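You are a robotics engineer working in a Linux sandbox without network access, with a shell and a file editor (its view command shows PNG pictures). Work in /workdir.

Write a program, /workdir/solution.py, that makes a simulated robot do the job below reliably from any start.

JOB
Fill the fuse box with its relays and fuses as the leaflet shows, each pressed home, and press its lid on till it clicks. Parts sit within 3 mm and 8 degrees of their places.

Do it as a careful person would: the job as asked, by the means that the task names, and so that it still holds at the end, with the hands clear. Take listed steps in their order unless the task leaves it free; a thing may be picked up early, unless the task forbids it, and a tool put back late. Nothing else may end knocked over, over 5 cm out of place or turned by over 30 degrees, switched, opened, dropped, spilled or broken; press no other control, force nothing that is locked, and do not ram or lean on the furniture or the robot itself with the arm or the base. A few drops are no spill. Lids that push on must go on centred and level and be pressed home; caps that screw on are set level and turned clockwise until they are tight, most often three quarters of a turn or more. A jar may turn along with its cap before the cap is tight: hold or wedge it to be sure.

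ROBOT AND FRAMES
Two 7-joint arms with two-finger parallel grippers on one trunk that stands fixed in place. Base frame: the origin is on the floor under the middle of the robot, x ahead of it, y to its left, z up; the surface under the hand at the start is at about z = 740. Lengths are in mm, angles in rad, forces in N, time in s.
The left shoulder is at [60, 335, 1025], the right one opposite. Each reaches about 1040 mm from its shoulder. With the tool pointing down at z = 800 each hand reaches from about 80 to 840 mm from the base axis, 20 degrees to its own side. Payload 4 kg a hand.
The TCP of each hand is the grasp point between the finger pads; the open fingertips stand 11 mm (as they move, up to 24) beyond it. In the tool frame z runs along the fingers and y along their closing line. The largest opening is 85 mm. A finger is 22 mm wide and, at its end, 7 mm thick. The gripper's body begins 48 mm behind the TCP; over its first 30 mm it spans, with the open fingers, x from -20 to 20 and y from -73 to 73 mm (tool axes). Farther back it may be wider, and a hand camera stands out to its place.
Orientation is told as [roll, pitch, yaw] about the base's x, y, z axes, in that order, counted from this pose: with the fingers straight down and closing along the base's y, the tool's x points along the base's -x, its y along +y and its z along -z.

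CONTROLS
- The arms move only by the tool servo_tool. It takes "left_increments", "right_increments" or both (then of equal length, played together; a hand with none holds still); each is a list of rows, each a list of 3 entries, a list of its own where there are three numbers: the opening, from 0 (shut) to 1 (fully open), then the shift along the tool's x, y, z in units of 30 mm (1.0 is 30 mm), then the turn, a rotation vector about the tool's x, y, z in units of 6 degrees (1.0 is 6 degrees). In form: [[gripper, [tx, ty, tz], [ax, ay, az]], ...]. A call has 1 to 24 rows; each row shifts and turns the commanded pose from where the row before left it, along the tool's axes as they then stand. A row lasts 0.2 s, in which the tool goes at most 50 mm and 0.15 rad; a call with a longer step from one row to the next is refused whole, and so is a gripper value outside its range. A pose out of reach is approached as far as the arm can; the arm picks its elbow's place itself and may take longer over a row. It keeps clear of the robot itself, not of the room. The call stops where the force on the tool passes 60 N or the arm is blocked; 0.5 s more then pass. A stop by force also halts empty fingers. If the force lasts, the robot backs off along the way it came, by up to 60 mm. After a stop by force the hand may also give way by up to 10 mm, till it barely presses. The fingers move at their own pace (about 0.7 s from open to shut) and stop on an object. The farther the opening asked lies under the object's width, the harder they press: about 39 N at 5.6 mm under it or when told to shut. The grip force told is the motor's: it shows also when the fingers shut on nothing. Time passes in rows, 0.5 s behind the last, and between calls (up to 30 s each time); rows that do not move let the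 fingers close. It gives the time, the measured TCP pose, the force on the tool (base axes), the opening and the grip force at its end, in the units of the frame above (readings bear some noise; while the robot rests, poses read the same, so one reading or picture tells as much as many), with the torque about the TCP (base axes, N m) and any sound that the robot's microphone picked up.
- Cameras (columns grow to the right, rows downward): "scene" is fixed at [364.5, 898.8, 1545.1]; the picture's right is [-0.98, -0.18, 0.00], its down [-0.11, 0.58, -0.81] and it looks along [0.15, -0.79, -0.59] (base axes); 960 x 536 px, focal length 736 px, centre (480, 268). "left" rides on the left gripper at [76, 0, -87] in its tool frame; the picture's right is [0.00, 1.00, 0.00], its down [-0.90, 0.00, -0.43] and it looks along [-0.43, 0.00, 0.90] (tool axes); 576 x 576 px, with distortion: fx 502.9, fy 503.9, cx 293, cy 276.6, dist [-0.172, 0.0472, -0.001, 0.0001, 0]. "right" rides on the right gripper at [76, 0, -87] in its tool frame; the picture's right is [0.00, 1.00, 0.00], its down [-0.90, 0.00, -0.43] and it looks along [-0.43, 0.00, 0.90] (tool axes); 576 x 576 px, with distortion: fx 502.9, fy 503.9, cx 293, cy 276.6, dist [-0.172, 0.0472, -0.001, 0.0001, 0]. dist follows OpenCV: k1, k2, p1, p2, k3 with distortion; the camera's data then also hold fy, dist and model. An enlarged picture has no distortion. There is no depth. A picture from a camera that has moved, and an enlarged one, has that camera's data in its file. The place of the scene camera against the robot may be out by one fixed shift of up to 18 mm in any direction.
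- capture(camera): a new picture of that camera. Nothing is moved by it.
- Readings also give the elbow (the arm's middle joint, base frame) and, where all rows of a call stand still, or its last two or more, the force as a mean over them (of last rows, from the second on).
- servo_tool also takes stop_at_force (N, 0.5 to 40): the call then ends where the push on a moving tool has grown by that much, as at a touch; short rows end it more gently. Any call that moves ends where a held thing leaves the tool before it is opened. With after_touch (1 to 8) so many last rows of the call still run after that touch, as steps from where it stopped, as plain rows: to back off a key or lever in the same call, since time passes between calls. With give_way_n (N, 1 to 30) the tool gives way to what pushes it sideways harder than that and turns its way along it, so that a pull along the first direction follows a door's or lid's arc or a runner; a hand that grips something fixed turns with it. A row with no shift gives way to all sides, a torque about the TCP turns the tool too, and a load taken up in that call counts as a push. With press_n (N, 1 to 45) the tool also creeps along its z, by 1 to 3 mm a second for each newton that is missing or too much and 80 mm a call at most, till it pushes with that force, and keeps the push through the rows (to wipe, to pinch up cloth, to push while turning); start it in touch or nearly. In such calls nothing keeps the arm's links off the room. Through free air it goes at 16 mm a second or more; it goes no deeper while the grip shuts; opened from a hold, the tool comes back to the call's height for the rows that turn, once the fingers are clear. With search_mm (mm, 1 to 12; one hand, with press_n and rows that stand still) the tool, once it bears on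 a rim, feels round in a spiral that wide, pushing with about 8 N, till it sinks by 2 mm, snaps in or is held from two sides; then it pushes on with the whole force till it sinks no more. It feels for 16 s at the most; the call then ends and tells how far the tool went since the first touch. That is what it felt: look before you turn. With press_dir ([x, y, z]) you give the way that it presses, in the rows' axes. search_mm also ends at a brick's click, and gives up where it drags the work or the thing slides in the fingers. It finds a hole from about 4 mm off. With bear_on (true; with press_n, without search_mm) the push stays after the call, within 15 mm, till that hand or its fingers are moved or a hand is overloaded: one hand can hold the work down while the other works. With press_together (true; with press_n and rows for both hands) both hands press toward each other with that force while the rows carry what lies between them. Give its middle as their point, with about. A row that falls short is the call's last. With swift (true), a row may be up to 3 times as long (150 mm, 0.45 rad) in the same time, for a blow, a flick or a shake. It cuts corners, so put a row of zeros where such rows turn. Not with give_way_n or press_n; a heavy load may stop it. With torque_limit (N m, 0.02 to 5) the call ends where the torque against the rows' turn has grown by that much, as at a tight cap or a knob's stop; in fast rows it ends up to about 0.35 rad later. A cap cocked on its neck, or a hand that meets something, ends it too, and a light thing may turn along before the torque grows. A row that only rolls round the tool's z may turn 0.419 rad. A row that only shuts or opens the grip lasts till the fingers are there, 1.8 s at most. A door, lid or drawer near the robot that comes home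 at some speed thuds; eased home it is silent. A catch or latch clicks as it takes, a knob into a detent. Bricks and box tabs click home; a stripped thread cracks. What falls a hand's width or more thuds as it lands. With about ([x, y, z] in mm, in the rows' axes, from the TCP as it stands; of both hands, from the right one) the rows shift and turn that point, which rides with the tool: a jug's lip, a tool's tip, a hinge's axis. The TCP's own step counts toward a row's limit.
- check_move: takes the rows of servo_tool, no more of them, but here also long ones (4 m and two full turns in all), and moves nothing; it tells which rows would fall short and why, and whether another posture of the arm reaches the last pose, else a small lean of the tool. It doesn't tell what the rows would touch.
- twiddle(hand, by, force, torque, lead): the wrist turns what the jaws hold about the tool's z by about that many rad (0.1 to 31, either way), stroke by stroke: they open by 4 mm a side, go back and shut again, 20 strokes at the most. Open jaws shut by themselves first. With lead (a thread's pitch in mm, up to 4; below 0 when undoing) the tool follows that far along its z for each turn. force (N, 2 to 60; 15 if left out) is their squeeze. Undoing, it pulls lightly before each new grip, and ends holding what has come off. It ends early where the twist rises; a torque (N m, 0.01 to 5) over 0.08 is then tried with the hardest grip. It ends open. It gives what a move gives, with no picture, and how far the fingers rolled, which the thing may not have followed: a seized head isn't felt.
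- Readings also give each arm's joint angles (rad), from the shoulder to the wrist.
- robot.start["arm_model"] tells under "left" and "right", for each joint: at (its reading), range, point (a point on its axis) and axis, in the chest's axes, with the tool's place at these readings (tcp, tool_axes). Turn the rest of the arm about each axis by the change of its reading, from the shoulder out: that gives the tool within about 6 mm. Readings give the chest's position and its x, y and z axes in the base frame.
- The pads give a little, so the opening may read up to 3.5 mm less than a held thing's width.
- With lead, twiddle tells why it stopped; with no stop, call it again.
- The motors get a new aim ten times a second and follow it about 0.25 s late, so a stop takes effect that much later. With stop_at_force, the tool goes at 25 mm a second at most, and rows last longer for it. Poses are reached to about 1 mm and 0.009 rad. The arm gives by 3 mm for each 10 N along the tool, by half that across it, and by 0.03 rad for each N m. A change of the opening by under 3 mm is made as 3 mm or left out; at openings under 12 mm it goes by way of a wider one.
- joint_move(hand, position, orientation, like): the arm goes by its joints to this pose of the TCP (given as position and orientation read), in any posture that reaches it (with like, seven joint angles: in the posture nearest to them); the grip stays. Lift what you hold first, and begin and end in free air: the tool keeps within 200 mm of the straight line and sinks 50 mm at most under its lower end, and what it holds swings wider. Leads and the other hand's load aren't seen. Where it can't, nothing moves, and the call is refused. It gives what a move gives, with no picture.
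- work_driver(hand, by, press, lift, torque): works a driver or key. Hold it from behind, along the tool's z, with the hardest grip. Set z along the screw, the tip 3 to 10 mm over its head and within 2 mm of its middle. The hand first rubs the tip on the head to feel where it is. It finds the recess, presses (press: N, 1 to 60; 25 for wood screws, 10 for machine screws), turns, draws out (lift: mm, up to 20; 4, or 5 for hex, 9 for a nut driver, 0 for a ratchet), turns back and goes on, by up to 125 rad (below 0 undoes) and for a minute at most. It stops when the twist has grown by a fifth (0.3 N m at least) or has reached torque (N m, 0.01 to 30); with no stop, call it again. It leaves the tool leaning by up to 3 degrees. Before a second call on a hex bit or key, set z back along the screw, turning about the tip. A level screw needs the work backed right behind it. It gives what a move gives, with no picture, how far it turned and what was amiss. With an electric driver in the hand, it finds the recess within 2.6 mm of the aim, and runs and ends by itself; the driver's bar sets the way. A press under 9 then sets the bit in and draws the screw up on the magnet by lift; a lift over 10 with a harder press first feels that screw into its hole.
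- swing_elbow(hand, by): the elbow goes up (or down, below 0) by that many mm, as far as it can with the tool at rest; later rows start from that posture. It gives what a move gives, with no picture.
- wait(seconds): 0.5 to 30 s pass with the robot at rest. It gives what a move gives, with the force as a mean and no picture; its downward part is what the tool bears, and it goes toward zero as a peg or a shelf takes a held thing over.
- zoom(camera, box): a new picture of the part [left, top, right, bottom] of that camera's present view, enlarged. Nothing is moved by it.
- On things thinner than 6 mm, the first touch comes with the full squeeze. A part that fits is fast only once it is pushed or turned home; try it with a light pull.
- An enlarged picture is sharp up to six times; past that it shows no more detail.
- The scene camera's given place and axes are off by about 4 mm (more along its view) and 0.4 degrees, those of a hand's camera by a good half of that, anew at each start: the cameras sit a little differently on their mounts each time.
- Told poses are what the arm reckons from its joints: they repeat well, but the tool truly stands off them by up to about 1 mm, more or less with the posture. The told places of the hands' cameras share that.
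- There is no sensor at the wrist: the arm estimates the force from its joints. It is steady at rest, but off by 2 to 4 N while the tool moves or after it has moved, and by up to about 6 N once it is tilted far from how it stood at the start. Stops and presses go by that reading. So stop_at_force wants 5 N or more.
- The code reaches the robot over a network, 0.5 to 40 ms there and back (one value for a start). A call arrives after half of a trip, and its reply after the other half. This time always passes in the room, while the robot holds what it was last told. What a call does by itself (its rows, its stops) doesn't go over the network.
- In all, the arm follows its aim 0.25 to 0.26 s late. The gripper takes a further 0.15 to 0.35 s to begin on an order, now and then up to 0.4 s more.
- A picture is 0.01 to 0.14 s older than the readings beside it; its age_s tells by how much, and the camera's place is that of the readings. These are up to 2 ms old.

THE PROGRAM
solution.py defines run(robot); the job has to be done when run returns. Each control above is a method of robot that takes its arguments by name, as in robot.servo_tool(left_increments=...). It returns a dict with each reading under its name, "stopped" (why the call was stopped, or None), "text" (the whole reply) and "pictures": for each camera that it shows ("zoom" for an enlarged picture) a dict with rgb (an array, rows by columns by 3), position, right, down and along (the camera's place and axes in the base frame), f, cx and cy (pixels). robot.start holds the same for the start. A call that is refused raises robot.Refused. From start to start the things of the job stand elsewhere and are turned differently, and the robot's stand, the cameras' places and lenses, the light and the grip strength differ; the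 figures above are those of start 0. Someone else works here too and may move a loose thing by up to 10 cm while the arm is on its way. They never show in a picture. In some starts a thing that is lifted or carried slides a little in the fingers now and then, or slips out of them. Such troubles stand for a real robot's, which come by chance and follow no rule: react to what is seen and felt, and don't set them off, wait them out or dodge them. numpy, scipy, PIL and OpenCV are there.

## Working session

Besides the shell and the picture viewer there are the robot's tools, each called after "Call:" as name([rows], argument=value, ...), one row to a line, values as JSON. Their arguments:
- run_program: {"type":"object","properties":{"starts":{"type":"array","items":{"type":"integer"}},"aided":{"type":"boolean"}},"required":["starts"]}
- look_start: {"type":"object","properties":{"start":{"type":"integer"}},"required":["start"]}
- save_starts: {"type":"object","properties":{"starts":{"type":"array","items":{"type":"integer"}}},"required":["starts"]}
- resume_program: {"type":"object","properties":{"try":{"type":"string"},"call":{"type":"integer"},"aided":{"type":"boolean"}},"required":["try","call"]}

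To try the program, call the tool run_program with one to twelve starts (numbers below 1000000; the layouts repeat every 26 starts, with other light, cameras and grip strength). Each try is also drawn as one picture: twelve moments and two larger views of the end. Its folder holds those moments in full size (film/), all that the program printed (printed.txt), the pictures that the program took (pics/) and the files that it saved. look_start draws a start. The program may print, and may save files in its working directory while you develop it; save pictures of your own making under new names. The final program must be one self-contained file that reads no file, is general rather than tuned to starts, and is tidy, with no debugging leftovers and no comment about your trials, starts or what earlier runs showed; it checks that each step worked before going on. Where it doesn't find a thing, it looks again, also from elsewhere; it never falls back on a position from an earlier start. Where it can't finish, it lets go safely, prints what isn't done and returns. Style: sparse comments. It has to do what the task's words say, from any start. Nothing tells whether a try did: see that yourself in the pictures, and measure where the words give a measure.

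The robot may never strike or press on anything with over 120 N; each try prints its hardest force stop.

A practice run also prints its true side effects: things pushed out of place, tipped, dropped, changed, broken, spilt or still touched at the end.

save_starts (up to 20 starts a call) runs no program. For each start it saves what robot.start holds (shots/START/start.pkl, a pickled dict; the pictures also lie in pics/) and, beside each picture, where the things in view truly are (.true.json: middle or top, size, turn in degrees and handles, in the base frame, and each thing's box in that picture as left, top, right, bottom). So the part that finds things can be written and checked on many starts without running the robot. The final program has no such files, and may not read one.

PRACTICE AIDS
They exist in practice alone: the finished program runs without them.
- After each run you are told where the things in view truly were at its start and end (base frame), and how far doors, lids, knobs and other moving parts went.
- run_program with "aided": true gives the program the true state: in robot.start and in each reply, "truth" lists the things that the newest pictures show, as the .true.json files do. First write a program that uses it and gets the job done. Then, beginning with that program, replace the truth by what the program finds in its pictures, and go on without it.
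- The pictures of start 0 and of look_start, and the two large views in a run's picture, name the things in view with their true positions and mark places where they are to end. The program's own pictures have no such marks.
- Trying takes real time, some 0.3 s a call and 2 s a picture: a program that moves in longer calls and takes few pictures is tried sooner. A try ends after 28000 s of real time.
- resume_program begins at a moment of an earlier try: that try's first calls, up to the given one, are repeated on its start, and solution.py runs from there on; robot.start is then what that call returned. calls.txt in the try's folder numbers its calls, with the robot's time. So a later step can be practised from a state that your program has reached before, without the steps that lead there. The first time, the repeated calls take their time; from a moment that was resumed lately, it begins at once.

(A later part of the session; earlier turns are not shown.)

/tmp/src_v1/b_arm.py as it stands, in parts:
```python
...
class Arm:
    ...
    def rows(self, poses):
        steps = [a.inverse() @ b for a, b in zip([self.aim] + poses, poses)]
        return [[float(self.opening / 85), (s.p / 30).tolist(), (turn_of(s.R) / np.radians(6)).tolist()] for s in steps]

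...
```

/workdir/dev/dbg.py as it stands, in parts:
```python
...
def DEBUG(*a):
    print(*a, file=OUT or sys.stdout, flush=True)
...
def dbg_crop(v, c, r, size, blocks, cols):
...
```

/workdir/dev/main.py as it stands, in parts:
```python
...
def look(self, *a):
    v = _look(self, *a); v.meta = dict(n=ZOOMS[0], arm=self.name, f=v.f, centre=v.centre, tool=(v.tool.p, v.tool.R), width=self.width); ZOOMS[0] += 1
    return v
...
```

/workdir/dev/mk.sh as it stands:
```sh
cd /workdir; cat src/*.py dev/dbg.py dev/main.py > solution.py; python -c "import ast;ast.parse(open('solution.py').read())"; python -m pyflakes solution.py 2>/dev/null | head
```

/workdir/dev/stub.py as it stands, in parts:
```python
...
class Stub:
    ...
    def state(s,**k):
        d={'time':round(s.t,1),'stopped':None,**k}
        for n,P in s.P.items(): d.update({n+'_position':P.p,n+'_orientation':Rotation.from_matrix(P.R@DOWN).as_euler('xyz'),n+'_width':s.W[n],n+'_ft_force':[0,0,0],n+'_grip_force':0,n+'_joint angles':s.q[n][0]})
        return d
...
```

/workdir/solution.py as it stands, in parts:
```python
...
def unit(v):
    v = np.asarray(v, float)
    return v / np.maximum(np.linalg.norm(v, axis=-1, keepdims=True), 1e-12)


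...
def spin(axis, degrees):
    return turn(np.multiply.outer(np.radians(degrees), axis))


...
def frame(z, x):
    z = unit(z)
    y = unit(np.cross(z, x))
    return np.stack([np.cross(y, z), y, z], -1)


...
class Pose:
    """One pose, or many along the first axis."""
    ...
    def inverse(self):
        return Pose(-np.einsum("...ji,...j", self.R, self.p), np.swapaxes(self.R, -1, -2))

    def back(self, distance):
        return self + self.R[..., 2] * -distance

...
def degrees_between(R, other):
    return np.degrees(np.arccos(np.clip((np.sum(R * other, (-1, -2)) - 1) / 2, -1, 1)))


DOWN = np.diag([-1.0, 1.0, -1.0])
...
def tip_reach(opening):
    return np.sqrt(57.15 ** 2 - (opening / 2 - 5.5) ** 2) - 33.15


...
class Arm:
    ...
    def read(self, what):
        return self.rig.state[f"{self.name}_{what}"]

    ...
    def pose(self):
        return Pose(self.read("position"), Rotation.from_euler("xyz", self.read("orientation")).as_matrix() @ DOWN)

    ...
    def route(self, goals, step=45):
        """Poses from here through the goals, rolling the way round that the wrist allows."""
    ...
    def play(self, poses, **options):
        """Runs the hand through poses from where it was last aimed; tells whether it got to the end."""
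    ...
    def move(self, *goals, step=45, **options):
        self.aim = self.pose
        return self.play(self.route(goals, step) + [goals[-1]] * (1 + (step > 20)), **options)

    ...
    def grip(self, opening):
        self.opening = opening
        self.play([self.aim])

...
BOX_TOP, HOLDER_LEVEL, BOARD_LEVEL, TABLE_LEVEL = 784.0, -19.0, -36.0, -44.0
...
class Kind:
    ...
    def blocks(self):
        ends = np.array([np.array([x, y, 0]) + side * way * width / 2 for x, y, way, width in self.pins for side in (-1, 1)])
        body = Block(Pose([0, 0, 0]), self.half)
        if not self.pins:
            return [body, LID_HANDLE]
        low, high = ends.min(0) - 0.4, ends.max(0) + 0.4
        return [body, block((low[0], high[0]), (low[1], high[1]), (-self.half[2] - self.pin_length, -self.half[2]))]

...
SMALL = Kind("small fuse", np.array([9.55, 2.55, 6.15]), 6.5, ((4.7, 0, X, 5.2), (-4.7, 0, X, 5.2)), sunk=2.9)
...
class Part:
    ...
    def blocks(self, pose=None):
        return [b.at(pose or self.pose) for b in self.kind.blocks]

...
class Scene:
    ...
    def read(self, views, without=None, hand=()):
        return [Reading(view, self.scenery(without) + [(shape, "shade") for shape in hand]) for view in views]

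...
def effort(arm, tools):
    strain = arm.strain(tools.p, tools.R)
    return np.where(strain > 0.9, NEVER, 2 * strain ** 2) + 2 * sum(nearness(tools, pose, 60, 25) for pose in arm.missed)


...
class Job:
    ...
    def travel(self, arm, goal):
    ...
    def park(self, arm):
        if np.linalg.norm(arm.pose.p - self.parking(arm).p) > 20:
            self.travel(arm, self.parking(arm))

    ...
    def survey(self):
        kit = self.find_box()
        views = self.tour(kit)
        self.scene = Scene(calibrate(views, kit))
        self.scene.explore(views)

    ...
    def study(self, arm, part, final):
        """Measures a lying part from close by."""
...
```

```bash
cd /workdir; ls runs/03[0-3]_start28/*.jpg runs/029_start28/*.jpg; grep -E "^pick|purple" runs/03[0-3]_start28/debug.txt | cut -c1-60,600-900 | head; sed -n 60,243p src/b_arm.py
```

```text
runs/029_start28/stuck.jpg
runs/030_start28/stuck.jpg
runs/031_start28/stuck.jpg
runs/032_start28/stuck.jpg
runs/033_start28/stuck.jpg

    def elbow(self, joints):
        """The elbow's places, and by how many degrees it is swung outward from its highest."""
        _, shoulder, _, elbow, _, wrist, _ = self.place(joints)[2].transpose(1, 0, 2)
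        out = unit(np.cross(Z, wrist - shoulder)) * self.side
        up = np.cross(unit(wrist - shoulder), out) * self.side
        return elbow, np.degrees(np.arctan2(np.sum((elbow - shoulder) * out, 1), np.sum((elbow - shoulder) * up, 1)))

    def unease(self, joints):
        """0 for an easy posture, 1 at a joint's stop, with the wrist straight or with the elbow far out or far in."""
        (elbow, swivel), free = self.elbow(joints), np.minimum(joints - self.low, self.high - joints).min(1)
        return np.max([(0.35 - free) / 0.31, (0.5 - joints[:, 5]) / 0.4, (self.side * elbow[:, 1] - 520) / 110,
                       (swivel - 45) / 60, np.minimum((22 - swivel) / 30, 0.6 - swivel / 150),
                       3 - np.hypot(elbow[:, 0] - 60, elbow[:, 1]) / 100], 0).clip(0, 2)

    def swings(self, joints):
        """The postures that a swing of the elbow can lead to, and how far it rises for each."""
        tool, (elbow, swivel) = self.place(joints[None])[0][0], self.elbow(joints[None])
        aims = np.array([14, 32, 50] if swivel[0] > 0 else [-10, -30])
        swung = np.tile(joints, (len(aims), 1))
        for _ in range(9):
            idle, now = np.linalg.svd(self.place(swung)[1])[0][..., -1], self.elbow(swung)[1]
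            rate = (self.elbow(swung + 0.01 * idle)[1] - now) / 0.01
            swung = self.follow(swung + idle * np.clip((aims - now) / (rate + 1e-9), -0.3, 0.3)[:, None], tool)
        rises = self.elbow(swung)[0][:, 2] - elbow[0, 2]
        return swung[np.abs(rises) > 12], rises[np.abs(rises) > 12]

    def rehearse(self, joints, poses, swinging=False):
        """The worst unease on the way through the poses, and where and how far the elbow is best swung for that."""
        plans, postures, costs, worst = [{}], np.array([joints]), np.zeros(1), np.zeros(1)
        for k, pose in enumerate(poses):
            best = costs.argmin()
            for posture, rise in zip(*self.swings(postures[best])) if swinging and k % 5 == 0 else ():
                plans.append({**plans[best], k: rise})
                postures, costs, worst = np.vstack([postures, posture]), np.r_[costs, costs[best] + 1], np.r_[worst, worst[best]]
            postures = self.follow(self.follow(postures, pose), pose)
            unease = self.unease(postures)
            costs, worst = costs + unease ** 4 * (1 + 6 * (k == len(poses) - 1)), np.maximum(worst, unease)
        if costs[0] > 1.3 and not swinging:
            return self.rehearse(joints, poses, True)
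        return worst[costs.argmin()], plans[costs.argmin()]


class Arm:
    def __init__(self, rig, name):
        self.rig, self.name = rig, name
        self.side = 1 if name == "left" else -1
        self.shoulder = np.array([60.0, 335.0 * self.side, 1025.0])
        self.linkage = Linkage(rig.state["arm_model"][name], rig.state["chest position"], self.side)
        self.aim, self.opening, self.emptied, self.missed = self.pose, 85.0, False, []
        self.mount_error, self.cast = np.zeros(6), np.ones(3, np.float32)

    def read(self, what):
        return self.rig.state[f"{self.name}_{what}"]

    @property
    def pose(self):
        return Pose(self.read("position"), Rotation.from_euler("xyz", self.read("orientation")).as_matrix() @ DOWN)

    @property
    def width(self):
        return self.read("width")

    @property
    def holds(self):
        return self.width > 1 and self.read("grip_force") > 1

    def hand(self):
        return fingers(self.width) + HAND_BODY

    def posture(self, p, R):
        """With the elbow in its usual place: the span from shoulder to wrist and the wrist's twist, bend and roll."""
        z = R[..., 2]
        line = p - HAND * z - self.shoulder
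        span, along = np.linalg.norm(line, axis=-1), unit(line)
        foot = np.minimum((UPPER_ARM ** 2 - FOREARM ** 2 + span ** 2) / (2 * span), UPPER_ARM - 1)
        out = unit(np.cross(np.cross(along, [0, 0.6 * self.side, 1]), along))
        forearm = line - along * foot[..., None] - out * np.sqrt(UPPER_ARM ** 2 - foot ** 2)[..., None]
        hinge = unit(np.cross(forearm, z))
        roll = np.arctan2(-np.sum(hinge * R[..., 0], -1), -np.sum(hinge * R[..., 1], -1))
        return span, angle(hinge, np.cross(out, along)), angle(forearm, z), roll

    def strain(self, p, R):
        """0 for an easy pose, 1 and more for one out of reach."""
        span, twist, bend, roll = self.posture(p, R)
        before_chest = (p - HAND * R[..., 2]) @ [1, 0.55 * self.side, 0]
        return np.clip(np.max([(span - 690) / 36, (340 - span) / 60, (twist - 110) / 50, (bend - 98) / 14, (34 - bend) / 18,
                               (np.abs(roll) - 2.5) / 0.45, (320 - before_chest) / 130], 0), 0, None)

    def within_reach(self, pose):
        wrist = pose.back(HAND).p - self.shoulder
        return pose + unit(wrist * [1, 1, 0]) * min(712 - np.linalg.norm(wrist), 0)

    def route(self, goals, step=45):
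        """Poses from here through the goals, rolling the way round that the wrist allows."""
        poses, wrist = [self.pose], self.side * self.read("joint angles")[6]
        for goal in goals:
            start = poses[-1]
            lean = turn_of(swing(start.R[:, 2], goal.R[:, 2]))
            roll = turn_of((turn(lean) @ start.R).T @ goal.R)[2]

            def between(count):
                t = np.arange(1, count + 1) / count
                return Pose(start.p + np.outer(t, goal.p - start.p), turn(np.outer(t, lean)) @ start.R @ turn(np.outer(t * roll, Z)))

            wrist = np.unwrap(np.r_[wrist, self.posture(between(30).p, between(30).R)[3]])[-1]
            if abs(wrist) > np.pi + 0.1:
                roll, wrist = roll - 2 * np.pi * np.sign(wrist), wrist - 2 * np.pi * np.sign(wrist)
            count = int(max(np.linalg.norm(goal.p - start.p) / step, np.hypot(np.linalg.norm(lean), roll) / 0.14)) + 1
            poses += list(between(count))
        return poses[1:]

    def play(self, poses, **options):
        """Runs the hand through poses from where it was last aimed; tells whether it got to the end."""
        steps = [a.inverse() @ b for a, b in zip([self.aim] + poses, poses)]
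        rows = [[float(self.opening / 85), (s.p / 30).tolist(), (turn_of(s.R) / np.radians(6)).tolist()] for s in steps]
        self.aim = poses[-1]
        for first in range(0, len(rows), 24):
            state = self.rig.call("servo_tool", **{f"{self.name}_increments": rows[first:first + 24]}, **options)
            self.emptied |= "left the tool" in str(state["stopped"])
            if state["stopped"] or any("out of reach" in key for key in state):
                self.aim = self.pose
                return False
        return True

    def move(self, *goals, step=45, **options):
        self.aim = self.pose
        return self.play(self.route(goals, step) + [goals[-1]] * (1 + (step > 20)), **options)

    def glide(self, poses, swings):
        """Runs the hand through poses, swinging the elbow before some of them."""
        self.aim, cuts = self.pose, sorted({0, *swings})
        for first, last in zip(cuts, cuts[1:] + [None]):
            if first in swings and self.rig.call("swing_elbow", hand=self.name, by=float(swings[first]))["stopped"]:
                return False
            if not self.play((poses + poses[-1:] * 2)[first:last]):
                return False
        return True

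    def push(self, distance, force):
        """Pushes straight down till the force is reached, then takes the push off again."""
        way = unit(0.3 * self.pose.R[:, 2] - Z)  # the arm gives more along the tool than across it
        if self.move(self.pose + way * distance, step=2, stop_at_force=force):
            self.play([self.pose])

    def feel_in(self, force):
        """Feels about under a downward push; tells whether the held thing has found a way in."""
        self.play([self.aim] * 2, press_n=force, search_mm=4, press_dir=(self.aim.R.T @ -Z).tolist())
        return "sank" in str(self.rig.state["stopped"])

    def swing_to(self, pose):
        """Goes by the joints, into the usual posture; tells whether there was a way."""
        _, _, bend, roll = self.posture(pose.p, pose.R)
        try:
            self.rig.call("joint_move", hand=self.name, position=pose.p.tolist(),
                          orientation=Rotation.from_matrix(pose.R @ DOWN).as_euler("xyz").tolist(),
                          like=[-0.5, 0.65, -1.1, 1.45, 0.5, float(np.radians(bend)), float(self.side * roll)])
        except Trouble:
            return False
        return True

    def grip(self, opening):
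        self.opening = opening
        self.play([self.aim])

    def look(self, point=None, radius=None):
        """A picture from this hand's camera, enlarged about a point if one is given."""
        box = [0, 0, 576, 576]
        if point is not None:
            v = (self.pose @ CAMERA).inverse()(point)
            xy = v[:2] / v[2]
            half = np.clip(503 * radius / v[2], 48, 288)
            centre = np.clip([293, 277] + 503 * xy * (1 - 0.16 * xy @ xy), half, 576 - half)
            box = [*(centre - half), *(centre + half)]
        reply = self.rig.robot.zoom(camera=self.name, box=[float(b) for b in box])
        return View(reply["pictures"]["zoom"], self)


class Rig:
    def __init__(self, robot):
        self.robot, self.state = robot, robot.start
        self.left, self.right = Arm(self, "left"), Arm(self, "right")
        self.heard = False
```

View /workdir/runs/032_start28/stuck.jpg

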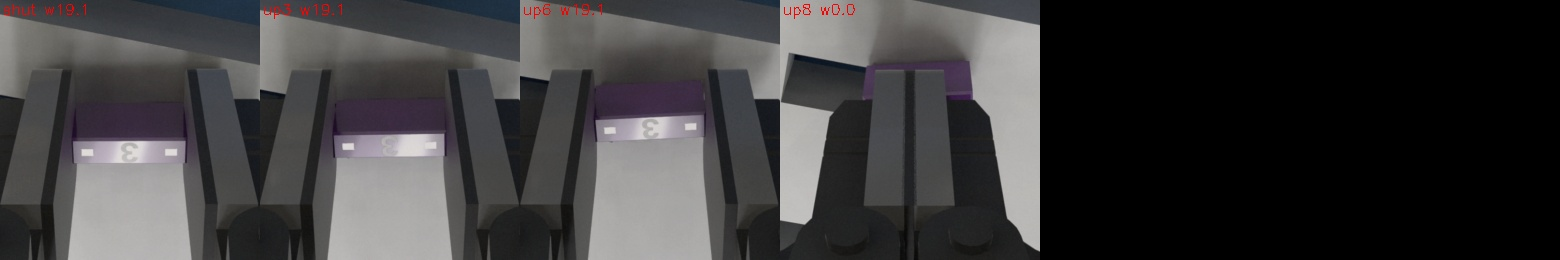

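```bash
cd /workdir; cat > dev/t_stuck2.py <<'E'

def work(self):
    self.survey(); sc=self.scene; part=sc.parts[14]; rows=[]
    L,Rt=self.rig.left,self.rig.right
    arm=Rt; self.study(arm,part,Pose(part.pose.p,DOWN).back(25))
    DEBUG('at',(sc.kit.inverse()@part.pose).p,(sc.kit.inverse()@part.pose).R)
    spot=Pose(sc.kit([-25,300,HOLDER_LEVEL]),spin(Z,-90)@DOWN).back(tip_reach(0))
    L.opening=0; self.travel(L,spot+Z*30); L.grip(0); L.move(spot+Z*3,step=5)
    L.play([L.aim]*6,press_n=40,bear_on=True); DEBUG('bear',L.read('ft_force'),L.pose.p-spot.p,self.rig.state['stopped'])
    c0=part.pose.p.copy()
    def snap(tag):
        v=arm.look(c0,30); im=dbg_crop(v,c0,29,260,part.blocks()[:1],[(255,255,0)]); cv2.putText(im,tag,(2,14),0,.5,(255,0,0),1); rows.append(im)
        DEBUG('   T',tag,'at',arm.pose.p-final.p,'F',arm.read('ft_force'),'L',L.read('ft_force'),L.pose.p-spot.p,str(self.rig.state['stopped'])[:80])
    for axis,sign in ((1,1),(1,-1),(0,1),(0,-1)):
        d=unit(part.pose.R[:,axis]*[1,1,0]); d=d*np.sign(d[axis])*sign
        cl=unit(part.pose.R[:,axis]*[1,1,0]); Rs=[frame(-Z,np.cross(s*cl,-Z)) for s in(1,-1)]
        R=min(Rs,key=lambda R:effort(arm,Pose(part.pose.p,R).back(30))+degrees_between(R,arm.pose.R)/400)
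        final=Pose(np.r_[c0[:2],sc.kit.p[2]+HOLDER_LEVEL+7]-d*(SMALL.half[axis]+8),R).back(tip_reach(0))
        arm.opening=0; arm.move(arm.pose+Z*10,final-d*4+Z*30,step=20) if 0 else arm.move(final+(-d*4)+Z*30,step=20); arm.grip(0)
        arm.move(final+(-d*4),step=4,stop_at_force=8); snap(f'{axis}{sign} down')
        arm.move(final+d*22,step=1.5,stop_at_force=38); snap('push')
        arm.move(final+(-d*4),step=4); arm.move(final+(-d*4)+Z*30,step=10); arm.grip(50); snap('after')
        cv2.imwrite('stuck.jpg',np.vstack([np.hstack((rows+[rows[0]*0]*12)[i:i+6]) for i in (0,6)])[...,::-1])
    L.move(spot+Z*40,step=8)
Job.work=work
E
cat src/*.py dev/dbg.py dev/main.py dev/t_stuck2.py > solution.py
```

```text
(no output)
```

Call:
run_program(starts=[28])

```text
start 28: the program ran to its end; ended at 157 s after 65 calls; force stops 0; side effects: none; picture: runs/046_start28/film.png
truly, at the start (base frame, mm): black cube relay middle [739.0, -122.0, 754.0], turned 39.0 degrees; green cube relay middle [705.0, 192.0, 762.0], turned 7.0 degrees; black cube relay middle [746.0, -9.0, 754.0], turned -169.0 degrees; grey cube relay middle [711.0, 93.0, 762.0], turned -8.0 degrees; blue slim relay middle [697.0, -6.0, 756.0], turned 29.0 degrees; brown slim relay middle [631.0, -17.0, 756.0], turned -176.0 degrees; large orange fuse middle [518.0, -14.0, 752.0], turned 140.0 degrees; large red fuse middle [468.0, 265.0, 744.0], turned 99.0 degrees; large green fuse middle [502.0, 75.0, 752.0], turned 107.0 degrees; small red fuse middle [482.0, -34.0, 743.0], turned -57.0 degrees; small blue fuse middle [459.0, 210.0, 743.0], turned -33.0 degrees; small yellow fuse middle [457.0, 154.0, 743.0], turned -107.0 degrees; small white fuse middle [481.0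, 115.0, 743.0], turned 129.0 degrees; small red fuse middle [471.0, 29.0, 743.0], turned -2.0 degrees; small purple fuse middle [588.0, 19.0, 768.0], turned -77.0 degrees; small blue fuse middle [504.0, 163.0, 751.0], turned -166.0 degrees
truly, at the end (base frame, mm): black cube relay middle [739.0, -122.0, 754.0], turned 39.0 degrees; green cube relay middle [705.0, 192.0, 762.0], turned 7.0 degrees; black cube relay middle [746.0, -9.0, 754.0], turned -169.0 degrees; grey cube relay middle [711.0, 93.0, 762.0], turned -8.0 degrees; blue slim relay middle [697.0, -6.0, 756.0], turned 29.0 degrees; brown slim relay middle [631.0, -17.0, 756.0], turned -176.0 degrees; large orange fuse middle [518.0, -14.0, 752.0], turned 140.0 degrees; large red fuse middle [468.0, 265.0, 744.0], turned 99.0 degrees; large green fuse middle [502.0, 75.0, 752.0], turned 107.0 degrees; small red fuse middle [482.0, -34.0, 743.0], turned -57.0 degrees; small blue fuse middle [459.0, 210.0, 743.0], turned -33.0 degrees; small yellow fuse middle [457.0, 154.0, 743.0], turned -107.0 degrees; small white fuse middle [481.0, 115.0, 743.0], turned 129.0 degrees; small red fuse middle [471.0, 29.0, 743.0], turned -2.0 degrees; small purple fuse middle [588.0, 19.0, 768.0], turned -77.0 degrees; small blue fuse middle [504.0, 163.0, 751.0], turned -166.0 degrees
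Stopped: the left hand does not get there.
Not done: black cube relay, dark green cube relay, black cube relay, grey cube relay, blue slim relay, brown slim relay, orange large fuse, red large fuse, green large fuse, red small fuse, blue small fuse, yellow small fuse, white small fuse, red small fuse, purple small fuse, blue small fuse, black lid
```

```bash
cd /workdir; tail -n +6 runs/046_start28/debug.txt | cut -c1-330; grep -n "HAND_BODY" -B1 -A6 src/a_geometry.py src/b_arm.py | head -50
```

```text
      free 0.86 flat 0.31 [0.02 0.  ] askew 1.0 dz -6.4
   #0 study shift [-0.56  0.18 -0.42] turn [-1.17 -0.03 -0.35] flip 180 match 0.86 lead 0.009
at [-11.57 159.16 -13.08] [[-0.97  0.23  0.02]
 [-0.23 -0.97  0.01]
 [ 0.02  0.01  1.  ]]
   travel stopped left None [574.33 160.39 818.65] [574.  159.9 833.6] [552.85  34.28  58.2   -2.35] [0.672, 0.822, 0.637, 1.471, -0.536, 1.028, -1.48]
   travel stopped left None [574.33 160.39 818.65] [574.  160.1 834.1] [552.85  34.28  58.2   -2.35] [0.672, 0.82, 0.637, 1.471, -0.536, 1.026, -1.478]
   change posture left 0.0 [574.  160.1 834.1] [574.33 160.39 818.65] [ 39.  47.  36.  84. -31.  59. -85.] [552.85  34.28  58.2   -2.35]
     now 0.0 [450.2 400.2 970.3] [-42.  22. -42. 100.  16.  64. -96.]
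   travel stopped left None [574.33 160.39 818.65] [574.3 160.3 838.8] [552.85  34.28  58.2   -2.35] [0.723, 0.838, 0.733, 1.47, -0.6, 1.063, -1.429]
END 157.1 cpu 36.82375238 rss 292
src/b_arm.py-29-PALM = block((-18, 18), (-40, 40), (-90, -50))
src/b_arm.py:30:HAND_BODY = [block((-20, 20), (-43, 43), (-100, -48)), block((-46, 46), (-46, 46), (-310, -100)),
src/b_arm.py-31-             block((20, 100), (-21, 21), (-118, -82)), block((-56, -20), (-22, 22), (-122, -82)),
src/b_arm.py-32-             block((35, 83), (-48, 48), (-172, -134))]
src/b_arm.py-33-
src/b_arm.py-34-
src/b_arm.py-35-class Linkage:
src/b_arm.py-36-    """An arm's joints, to rehearse its moves with: left to itself it turns them as little as it can."""
--
src/b_arm.py-127-    def hand(self):
src/b_arm.py:128:        return fingers(self.width) + HAND_BODY
src/b_arm.py-129-
src/b_arm.py-130-    def posture(self, p, R):
src/b_arm.py-131-        """With the elbow in its usual place: the span from shoulder to wrist and the wrist's twist, bend and roll."""
src/b_arm.py-132-        z = R[..., 2]
src/b_arm.py-133-        line = p - HAND * z - self.shoulder
src/b_arm.py-134-        span, along = np.linalg.norm(line, axis=-1), unit(line)
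```

```bash
cd /workdir; sed -i 's/L,Rt=self.rig.left,self.rig.right/L,Rt=self.rig.right,self.rig.left; self.park(L)/; s/spot=Pose(sc.kit(\[-25,300,HOLDER_LEVEL\]),spin(Z,-90)@DOWN)/spot=Pose(sc.kit([-20,-85,0]),spin(Z,90)@DOWN)/' dev/t_stuck2.py; cat src/*.py dev/dbg.py dev/main.py dev/t_stuck2.py > solution.py
```

```text
(no output)
```

Call:
run_program(starts=[28])

```text
start 28: the program ran to its end; ended at 183 s after 98 calls; force stops 0; side effects: none; picture: runs/047_start28/film.png
truly, at the start (base frame, mm): black cube relay middle [739.0, -122.0, 754.0], turned 39.0 degrees; green cube relay middle [705.0, 192.0, 762.0], turned 7.0 degrees; black cube relay middle [746.0, -9.0, 754.0], turned -169.0 degrees; grey cube relay middle [711.0, 93.0, 762.0], turned -8.0 degrees; blue slim relay middle [697.0, -6.0, 756.0], turned 29.0 degrees; brown slim relay middle [631.0, -17.0, 756.0], turned -176.0 degrees; large orange fuse middle [518.0, -14.0, 752.0], turned 140.0 degrees; large red fuse middle [468.0, 265.0, 744.0], turned 99.0 degrees; large green fuse middle [502.0, 75.0, 752.0], turned 107.0 degrees; small red fuse middle [482.0, -34.0, 743.0], turned -57.0 degrees; small blue fuse middle [459.0, 210.0, 743.0], turned -33.0 degrees; small yellow fuse middle [457.0, 154.0, 743.0], turned -107.0 degrees; small white fuse middle [481.0, 115.0, 743.0], turned 129.0 degrees; small red fuse middle [471.0, 29.0, 743.0], turned -2.0 degrees; small purple fuse middle [588.0, 19.0, 768.0], turned -77.0 degrees; small blue fuse middle [504.0, 163.0, 751.0], turned -166.0 degrees
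truly, at the end (base frame, mm): black cube relay middle [739.0, -122.0, 754.0], turned 39.0 degrees; green cube relay middle [706.0, 193.0, 762.0], turned 7.0 degrees; black cube relay middle [746.0, -9.0, 754.0], turned -169.0 degrees; grey cube relay middle [712.0, 93.0, 762.0], turned -8.0 degrees; blue slim relay middle [698.0, -5.0, 756.0], turned 28.0 degrees; brown slim relay middle [632.0, -16.0, 756.0], turned -176.0 degrees; large orange fuse middle [519.0, -13.0, 752.0], turned 140.0 degrees; large red fuse middle [468.0, 265.0, 744.0], turned 99.0 degrees; large green fuse middle [503.0, 76.0, 752.0], turned 107.0 degrees; small blue fuse middle [459.0, 210.0, 743.0], turned -33.0 degrees; small yellow fuse middle [457.0, 154.0, 743.0], turned -107.0 degrees; small white fuse middle [481.0, 115.0, 743.0], turned 129.0 degrees; small red fuse middle [471.0, 29.0, 743.0], turned -2.0 degrees; small purple fuse middle [593.0, 20.0, 768.0], turned -74.0 degrees; small blue fuse middle [505.0, 164.0, 751.0], turned -165.0 degrees; fuse box lid middle [622.0, -394.0, 775.0], turned 16.0 degrees
Not done: black cube relay, dark green cube relay, black cube relay, grey cube relay, blue slim relay, brown slim relay, orange large fuse, red large fuse, green large fuse, red small fuse, blue small fuse, yellow small fuse, white small fuse, red small fuse, purple small fuse, blue small fuse, black lid
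```

```bash
cd /workdir; tail -n +8 runs/047_start28/debug.txt | cut -c1-250
```

```text
at [-10.82 159.03 -13.55] [[ 0.97 -0.22  0.01]
 [ 0.22  0.97  0.  ]
 [-0.01  0.    1.  ]]
bear [-14.5, -4.4, 40.6] [ 0.09 -0.28 -0.33] None
   T 11 down at [ 1.02 -3.7   0.17] F [-1.3, -0.9, 1.8] L [-12.1, -4.2, 39.7] [ 0.49 -0.18 -0.33] None
   T push at [-4.98  1.2  -0.33] F [-0.5, -0.7, 2.0] L [-11.6, -3.7, 38.8] [ 0.59  0.42 -0.13] stopped in row 17 (left hand): the force on the tool changed by as much as was a
   T after at [ 0.82 -4.8  29.87] F [-1.4, -0.4, 1.3] L [-12.0, -3.5, 39.9] [ 0.69  0.52 -0.13] None
   T 1-1 down at [-0.93  4.32  0.17] F [1.1, -0.4, 1.5] L [-11.9, -3.3, 39.8] [ 0.69  0.62 -0.13] None
   T push at [ 5.07 -1.98 -0.03] F [-1.6, 5.7, 0.8] L [-11.3, -3.0, 39.3] [ 0.89  0.62 -0.13] stopped in row 19 (left hand): the force on the tool changed by as much as was a
   T after at [-0.93  3.62 29.87] F [0.7, -0.8, -0.4] L [-11.4, -3.4, 39.8] [ 0.89  0.62 -0.13] None
   T 01 down at [-3.64 -0.82 -0.23] F [-0.4, 0.0, 1.1] L [-11.3, -3.3, 39.7] [ 0.99  0.72 -0.13] None
   T push at [ 8.56 -3.92  0.07] F [-18.5, -4.8, 1.6] L [-10.1, -2.4, 38.7] [ 1.09  0.82 -0.33] None
   T after at [-1.24  0.78 29.97] F [-0.5, -0.6, -0.9] L [-10.6, -3.0, 39.5] [ 1.29  0.92 -0.33] None
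   T 0-1 down at [3.63 2.14 0.07] F [-0.8, 0.2, 1.8] L [-10.5, -3.1, 39.3] [ 1.29  0.92 -0.33] None
   T push at [-20.27  -7.96   5.27] F [-5.8, 4.8, 20.0] L [-10.1, -3.3, 38.4] [ 1.39  0.92 -0.33] None
   T after at [ 3.33  0.14 25.07] F [-1.3, 0.4, 0.2] L [-10.3, -2.9, 39.3] [ 1.49  1.02 -0.33] None
END 182.7 cpu 32.962624819 rss 291
```

View /workdir/runs/047_start28/stuck.jpg

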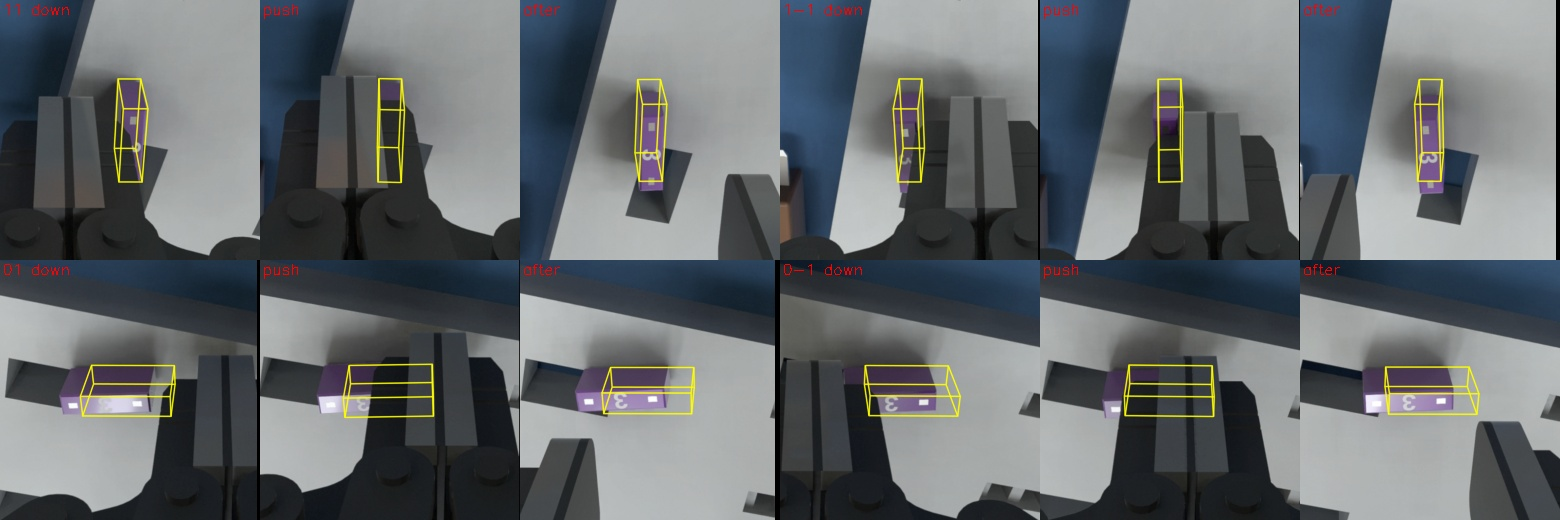

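```bash
cd /workdir; cat > dev/t_stuck2.py <<'E'

def work(self):
    self.survey(); sc=self.scene; part=sc.parts[14]; rows=[]
    L,arm=self.rig.right,self.rig.left; self.park(L)
    self.study(arm,part,Pose(part.pose.p,DOWN).back(25))
    def where(): 
        k=sc.kit.inverse()@part.pose; DEBUG('at',k.p,'yaw',np.degrees(np.arctan(k.R[1,0]/k.R[0,0])).round(),'up',k.R[:,2])
    where()
    spot=Pose(sc.kit([-20,-85,0]),spin(Z,90)@DOWN).back(tip_reach(0))
    L.opening=0; self.travel(L,spot+Z*30); L.grip(0); L.move(spot+Z*3,step=5)
    L.play([L.aim]*6,press_n=40,bear_on=True); DEBUG('bear',L.read('ft_force'),L.pose.p-spot.p,self.rig.state['stopped'])
    c0=part.pose.p.copy(); self.park=lambda a:0
    def snap(tag):
        v=arm.look(c0,30); im=dbg_crop(v,c0,29,260,[],[]); cv2.putText(im,tag,(2,14),0,.5,(255,0,0),1); rows.append(im)
    for axis,sign in PUSHES:
        d=unit(part.pose.R[:,axis]*[1,1,0]); d=d*np.sign(d[axis])*sign
        cl=unit(part.pose.R[:,axis]*[1,1,0]); Rs=[frame(-Z,np.cross(s*cl,-Z)) for s in(1,-1)]
        R=min(Rs,key=lambda R:effort(arm,Pose(part.pose.p,R).back(30))+degrees_between(R,arm.pose.R)/400)
        final=Pose(np.r_[part.pose.p[:2],sc.kit.p[2]+HOLDER_LEVEL+5]-d*(SMALL.half[axis]+8),R).back(tip_reach(0))
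        arm.opening=0; self.travel(arm,final+(-d*4)+Z*30); arm.grip(0)
        arm.move(final+(-d*4),step=4,stop_at_force=8)
        arm.move(final+d*32,step=1.5,stop_at_force=40); DEBUG('   T',axis,sign,'at',(arm.pose.p-final.p)@d,'F',arm.read('ft_force'),str(self.rig.state['stopped'])[:50])
        arm.move(final+(-d*4),step=4); arm.move(final+(-d*4)+Z*30,step=10); arm.grip(60); snap(f'{axis} {sign}')
        cv2.imwrite('stuck.jpg',np.vstack([np.hstack((rows+[rows[0]*0]*12)[i:i+6]) for i in (0,6)])[...,::-1])
        part.match=0.5; self.study(arm,part,Pose(part.pose.p,DOWN).back(25)); where()
        if abs(part.pose.R[2,2])<0.9: break
    L.move(spot+Z*40,step=8)
Job.work=work
PUSHES=[(1,1),(1,1),(1,1),(0,1),(1,1),(1,-1),(1,1),(0,1),(1,1)]
E
cat src/*.py dev/dbg.py dev/main.py dev/t_stuck2.py > solution.py
```

```text
(no output)
```

Call:
run_program(starts=[28])

```text
start 28: the program ran to its end; ended at 299 s after 167 calls; force stops 0; side effects: none; picture: runs/048_start28/film.png
truly, at the start (base frame, mm): black cube relay middle [739.0, -122.0, 754.0], turned 39.0 degrees; green cube relay middle [705.0, 192.0, 762.0], turned 7.0 degrees; black cube relay middle [746.0, -9.0, 754.0], turned -169.0 degrees; grey cube relay middle [711.0, 93.0, 762.0], turned -8.0 degrees; blue slim relay middle [697.0, -6.0, 756.0], turned 29.0 degrees; brown slim relay middle [631.0, -17.0, 756.0], turned -176.0 degrees; large orange fuse middle [518.0, -14.0, 752.0], turned 140.0 degrees; large red fuse middle [468.0, 265.0, 744.0], turned 99.0 degrees; large green fuse middle [502.0, 75.0, 752.0], turned 107.0 degrees; small red fuse middle [482.0, -34.0, 743.0], turned -57.0 degrees; small blue fuse middle [459.0, 210.0, 743.0], turned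 -33.0 degrees; small yellow fuse middle [457.0, 154.0, 743.0], turned -107.0 degrees; small white fuse middle [481.0, 115.0, 743.0], turned 129.0 degrees; small red fuse middle [471.0, 29.0, 743.0], turned -2.0 degrees; small purple fuse middle [588.0, 19.0, 768.0], turned -77.0 degrees; small blue fuse middle [504.0, 163.0, 751.0], turned -166.0 degrees
truly, at the end (base frame, mm): black cube relay middle [740.0, -123.0, 754.0], turned 37.0 degrees; green cube relay middle [707.0, 195.0, 762.0], turned 7.0 degrees; black cube relay middle [746.0, -9.0, 754.0], turned -169.0 degrees; grey cube relay middle [713.0, 95.0, 762.0], turned -8.0 degrees; blue slim relay middle [700.0, -3.0, 756.0], turned 28.0 degrees; brown slim relay middle [633.0, -14.0, 756.0], turned -176.0 degrees; large orange fuse middle [520.0, -11.0, 752.0], turned 140.0 degrees; large red fuse middle [468.0, 265.0, 744.0], turned 99.0 degrees; large green fuse middle [504.0, 77.0, 752.0], turned 107.0 degrees; small blue fuse middle [459.0, 210.0, 743.0], turned -33.0 degrees; small yellow fuse middle [457.0, 154.0, 743.0], turned -107.0 degrees; small white fuse middle [481.0, 115.0, 743.0], turned 129.0 degrees; small red fuse middle [471.0, 29.0, 743.0], turned -2.0 degrees; small purple fuse middle [594.0, 22.0, 768.0], turned -74.0 degrees; small blue fuse middle [506.0, 166.0, 751.0], turned -165.0 degrees; fuse box lid middle [624.0, -392.0, 775.0], turned 16.0 degrees
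Not done: black cube relay, dark green cube relay, black cube relay, grey cube relay, blue slim relay, brown slim relay, orange large fuse, red large fuse, green large fuse, red small fuse, blue small fuse, yellow small fuse, white small fuse, red small fuse, purple small fuse, blue small fuse, black lid
```

```bash
cd /workdir; tail -n +6 runs/048_start28/debug.txt | grep -v free | cut -c1-200
```

```text
   #0 study shift [ 0.04  0.12 -0.85] turn [-0.6   0.11 -1.61] flip 180 match 0.98 lead 0.002
at [-10.96 159.02 -13.5 ] yaw 13.0 up [0.02 0.   1.  ]
bear [-12.8, -4.7, 39.3] [ 1.03 -0.56 -0.43] None
   T 1 1 at 2.1266607358552925 F [1.6, -3.2, -4.3] stopped in row 20 (left hand): the force on the to
   #1 study shift [3.15 1.01 0.85] turn [-0.27  0.3   3.28] flip 0 match 1.03 lead 0.001
at [ -7.82 160.04 -12.65] yaw 16.0 up [0.02 0.01 1.  ]
   T 1 1 at 2.0881467004120315 F [0.5, -1.2, 1.6] stopped in row 16 (left hand): the force on the to
   #2 study shift [ 1.57 -0.03 -1.19] turn [ 0.29 -0.72  0.75] flip 180 match 0.99 lead 0.004
at [ -6.25 160.01 -13.85] yaw 17.0 up [0.01 0.01 1.  ]
   T 1 1 at 3.2601240310065744 F [2.1, -3.8, 2.2] stopped in row 18 (left hand): the force on the to
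   #3 study shift [-0.13  0.5   0.44] turn [ 0.19 -0.67 -0.24] flip 179 match 1.07 lead 0.005
at [ -6.38 160.51 -13.41] yaw 16.0 up [-0.  0.  1.]
   T 0 1 at 3.996422448633786 F [-2.2, -1.3, 9.4] stopped in row 24 (left hand): the force on the to
   #4 study shift [ 0.8   0.12 -0.3 ] turn [-0.48 -0.08  0.46] flip 0 match 1.02 lead 0.007
at [ -5.58 160.63 -13.71] yaw 17.0 up [-0.    0.01  1.  ]
   T 1 1 at 2.8741183872953977 F [0.1, -1.0, 1.2] stopped in row 16 (left hand): the force on the to
   #5 study shift [0.26 0.27 0.39] turn [ 0.16  0.43 -0.29] flip 179 match 1.06 lead 0.008
at [ -5.33 160.91 -13.32] yaw 17.0 up [0.01 0.01 1.  ]
   T 1 -1 at -3.2665899696996656 F [-1.6, 4.0, 3.1] stopped in row 2 (left hand): the arm was blocked 
   #6 study shift [-1.26  0.1   0.93] turn [ 0.71  0.42 -1.35] flip 0 match 0.95 lead 0.016
at [ -6.58 161.   -12.39] yaw 15.0 up [ 0.01 -0.01  1.  ]
   T 1 1 at 2.8586016495843003 F [1.7, -2.0, -0.1] stopped in row 17 (left hand): the force on the to
   #7 study shift [ 1.26  0.25 -0.91] turn [-0.3  -0.56  1.  ] flip 0 match 1.05 lead 0.015
at [ -5.33 161.26 -13.3 ] yaw 16.0 up [ 0. -0.  1.]
   T 0 1 at 5.0406921241032085 F [-2.8, -1.5, 1.5] stopped in row 24 (left hand): the force on the to
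   #8 study shift [0.93 0.15 0.32] turn [-0.34 -0.16 -0.26] flip 0 match 1.07 lead 0.015
at [ -4.4  161.41 -12.99] yaw 16.0 up [0.   0.01 1.  ]
   T 1 1 at 2.803745390271954 F [0.0, 0.3, 1.0] stopped in row 19 (left hand): the force on the to
   #9 study shift [-0.03  0.4   0.15] turn [0.27 0.05 0.45] flip 0 match 1.08 lead 0.017
at [ -4.43 161.81 -12.84] yaw 16.0 up [0. 0. 1.]
END 298.9 cpu 38.865327567 rss 291
```

```bash
cd /workdir; cat > dev/t_stuck2.py <<'E'

def work(self):
    self.survey(); sc=self.scene; part=sc.parts[14]; rows=[]
    L,arm=self.rig.right,self.rig.left; self.park(L)
    self.study(arm,part,Pose(part.pose.p,DOWN).back(25))
    def where(): 
        k=sc.kit.inverse()@part.pose; DEBUG('at',k.p,'yaw',np.degrees(np.arctan(k.R[1,0]/k.R[0,0])).round(),'up',k.R[:,2])
    where()
    spot=Pose(sc.kit([-20,-85,0]),spin(Z,90)@DOWN).back(tip_reach(0))
    L.opening=0; self.travel(L,spot+Z*30); L.grip(0); L.move(spot+Z*3,step=5)
    L.play([L.aim]*6,press_n=40,bear_on=True); DEBUG('bear',L.read('ft_force'),L.pose.p-spot.p,self.rig.state['stopped'])
    self.park=lambda a:0
    def snap(tag):
        c0=arm.pose(Z*20); v=arm.look(c0,30); im=dbg_crop(v,c0,29,260,[],[]); cv2.putText(im,tag,(2,14),0,.5,(255,0,0),1); rows.append(im)
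        DEBUG('   T',tag,'at',(arm.pose.p-final.p)@np.array([d,n,Z]).T,'F',np.array(arm.read('ft_force'))@np.array([d,n,Z]).T,'w',arm.width,'L',L.pose.p-spot.p,str(self.rig.state['stopped'])[:50])
        cv2.imwrite('stuck.jpg',np.vstack([np.hstack((rows+[rows[0]*0]*18)[i:i+6]) for i in (0,6,12)])[...,::-1])
    d=unit(part.pose.R[:,0]*[1,1,0]); d=-d*np.sign(d[0]); n=np.cross(Z,d)
    Rs=[frame(-Z,np.cross(s*d,-Z)) for s in(1,-1)]
    R=min(Rs,key=lambda R:effort(arm,Pose(part.pose.p,R).back(30))+degrees_between(R,arm.pose.R)/400)
    final=Pose(np.r_[part.pose.p[:2],sc.kit.p[2]+HOLDER_LEVEL+1.5],R).back(tip_reach(19))
    arm.opening=27; self.travel(arm,final+Z*30); arm.grip(27); arm.move(final,step=4,stop_at_force=8); arm.grip(0); snap('shut')
    for k in range(15):
        here=(arm.pose.p-final.p)@d; aim=final+d*(here+min(8+3*k,20))
        arm.play(arm.route([aim],2) if 0 else [Pose(arm.aim.p+(aim.p-arm.aim.p)*t,R) for t in np.linspace(0.2,1,5)]+[aim]*6); snap(f'{k}')
        if not arm.holds or here>70: break
    arm.move(arm.pose+Z*20,step=2); snap('up')
    arm.grip(30); arm.move(arm.pose+Z*30)
    L.move(spot+Z*40,step=8)
Job.work=work
E
cat src/*.py dev/dbg.py dev/main.py dev/t_stuck2.py > solution.py
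```

```text
(no output)
```

Call:
run_program(starts=[28])

```text
start 28: the program ran to its end; ended at 181 s after 97 calls; force stops 0; side effects: none; picture: runs/049_start28/film.png
truly, at the start (base frame, mm): black cube relay middle [739.0, -122.0, 754.0], turned 39.0 degrees; green cube relay middle [705.0, 192.0, 762.0], turned 7.0 degrees; black cube relay middle [746.0, -9.0, 754.0], turned -169.0 degrees; grey cube relay middle [711.0, 93.0, 762.0], turned -8.0 degrees; blue slim relay middle [697.0, -6.0, 756.0], turned 29.0 degrees; brown slim relay middle [631.0, -17.0, 756.0], turned -176.0 degrees; large orange fuse middle [518.0, -14.0, 752.0], turned 140.0 degrees; large red fuse middle [468.0, 265.0, 744.0], turned 99.0 degrees; large green fuse middle [502.0, 75.0, 752.0], turned 107.0 degrees; small red fuse middle [482.0, -34.0, 743.0], turned -57.0 degrees; small blue fuse middle [459.0, 210.0, 743.0], turned -33.0 degrees; small yellow fuse middle [457.0, 154.0, 743.0], turned -107.0 degrees; small white fuse middle [481.0, 115.0, 743.0], turned 129.0 degrees; small red fuse middle [471.0, 29.0, 743.0], turned -2.0 degrees; small purple fuse middle [588.0, 19.0, 768.0], turned -77.0 degrees; small blue fuse middle [504.0, 163.0, 751.0], turned -166.0 degrees
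truly, at the end (base frame, mm): black cube relay middle [739.0, -122.0, 754.0], turned 39.0 degrees; green cube relay middle [697.0, 194.0, 762.0], turned 6.0 degrees; black cube relay middle [746.0, -9.0, 754.0], turned -169.0 degrees; grey cube relay middle [703.0, 95.0, 762.0], turned -7.0 degrees; blue slim relay middle [691.0, -4.0, 756.0], turned 29.0 degrees; brown slim relay middle [588.0, -19.0, 756.0], turned -174.0 degrees; large orange fuse middle [512.0, -14.0, 752.0], turned 141.0 degrees; large red fuse middle [468.0, 265.0, 744.0], turned 99.0 degrees; large green fuse middle [495.0, 74.0, 752.0], turned 108.0 degrees; small blue fuse middle [459.0, 210.0, 743.0], turned -33.0 degrees; small yellow fuse middle [457.0, 154.0, 743.0], turned -107.0 degrees; small white fuse middle [473.0, 114.0, 743.0], turned 130.0 degrees; small red fuse middle [471.0, 29.0, 743.0], turned -2.0 degrees; small purple fuse middle [583.0, 20.0, 768.0], turned -74.0 degrees; small blue fuse middle [496.0, 163.0, 751.0], turned 25.0 degrees; fuse box lid middle [620.0, -394.0, 775.0], turned 17.0 degrees
Not done: black cube relay, dark green cube relay, black cube relay, grey cube relay, blue slim relay, brown slim relay, orange large fuse, red large fuse, green large fuse, red small fuse, blue small fuse, yellow small fuse, white small fuse, red small fuse, purple small fuse, blue small fuse, black lid
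```

```bash
cd /workdir; tail -n +6 runs/049_start28/debug.txt | grep -v free | cut -c1-200
```

```text
   #0 study shift [ 0.17  0.06 -1.1 ] turn [-1.2  -0.71 -1.38] flip 180 match 0.99 lead 0.003
at [-10.83 158.92 -13.73] yaw 13.0 up [0.01 0.   1.  ]
bear [-14.0, -3.7, 41.3] [ 0.11 -0.24 -0.26] None
   T shut at [-0.91 -1.5   1.22] F [ -1.37   1.23 -13.7 ] w 18.8 L [ 0.61 -0.04 -0.26] None
   T 0 at [-1.18 -1.33  3.02] F [-4.92  4.58 11.6 ] w 19.1 L [ 0.61  0.06 -0.26] None
   T 1 at [-1.74 -1.52  3.72] F [-13.96  -1.5    1.7 ] w 19.1 L [ 0.61  0.06 -0.26] None
   T 2 at [-0.82 -3.36  3.42] F [-13.09   4.25  -3.5 ] w 19.1 L [ 0.41  0.26 -0.26] None
   T 3 at [-0.12 -3.01  4.32] F [-18.51  -3.96   6.4 ] w 19.1 L [ 0.21  0.16 -0.36] None
   T 4 at [ 0.12 -1.93  6.52] F [-2.57  1.8  -6.7 ] w 19.1 L [-0.09  0.16 -0.36] stopped in row 11 (left hand): the held thing left
   T 5 at [ 1.11 -4.82  5.02] F [-21.02   1.31  17.2 ] w 18.8 L [ 0.01  0.26 -0.36] None
   T 6 at [ 1.71 -5.36  4.32] F [-29.6    0.97   2.4 ] w 19.1 L [-0.09  0.26 -0.36] None
   T 7 at [ 2.24 -4.35  4.82] F [-30.85  -2.34  -2.6 ] w 19.1 L [-0.19  0.26 -0.36] None
   T 8 at [ 2.92 -5.43  4.02] F [-25.12   3.15   3.9 ] w 19.1 L [-0.29  0.26 -0.36] None
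   T 9 at [ 3.1  -5.57  4.02] F [-18.95   0.95   4.8 ] w 18.8 L [-0.29  0.36 -0.36] None
   T 10 at [ 3.85 -4.51  4.42] F [-29.16  -2.1   -0.2 ] w 19.1 L [-0.39  0.56 -0.36] None
   T 11 at [ 3.46 -5.34  4.72] F [-21.92   3.25  -0.9 ] w 18.8 L [-0.49  0.56 -0.36] None
   T 12 at [ 4.48 -3.52  4.82] F [-24.52   9.06   7.7 ] w 19.1 L [-0.69  0.66 -0.36] None
   T 13 at [ 4.81 -5.23  4.82] F [-17.68   0.67  13.2 ] w 19.1 L [-0.69  0.76 -0.36] None
   T 14 at [ 5.42 -4.34  4.02] F [-29.12  -0.57  -3.5 ] w 19.1 L [-0.79  0.76 -0.36] None
   T up at [25.18  0.16  9.72] F [-0.18  0.55  0.9 ] w 0.0 L [-0.89  0.86 -0.26] stopped in row 6 (left hand): the held thing left 
END 181.3 cpu 34.589484271 rss 290
```

```bash
cd /workdir; bash dev/mk.sh; head -12 dev/sheet.py | cut -c1-200; ls *.png *.jpg /tmp/*leaf* 2>/dev/null | head -20
```

```text
import sys,cv2,numpy as np,glob
# sheet.py out cols size files...
out,cols,size=sys.argv[1],int(sys.argv[2]),int(sys.argv[3])
ims=[]
for f in sys.argv[4:]:
    im=cv2.imread(f); s=size/max(im.shape[:2]); im=cv2.resize(im,None,fx=s,fy=s,interpolation=cv2.INTER_AREA)
    o=np.zeros((size,size,3),np.uint8); o[:im.shape[0],:im.shape[1]]=im
    cv2.putText(o,f.split('/')[-1][:-4],(4,16),0,.5,(0,255,255),1); ims.append(o)
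while len(ims)%cols: ims.append(ims[0]*0)
cv2.imwrite(out,np.vstack([np.hstack(ims[i:i+cols]) for i in range(0,len(ims),cols)]))
```

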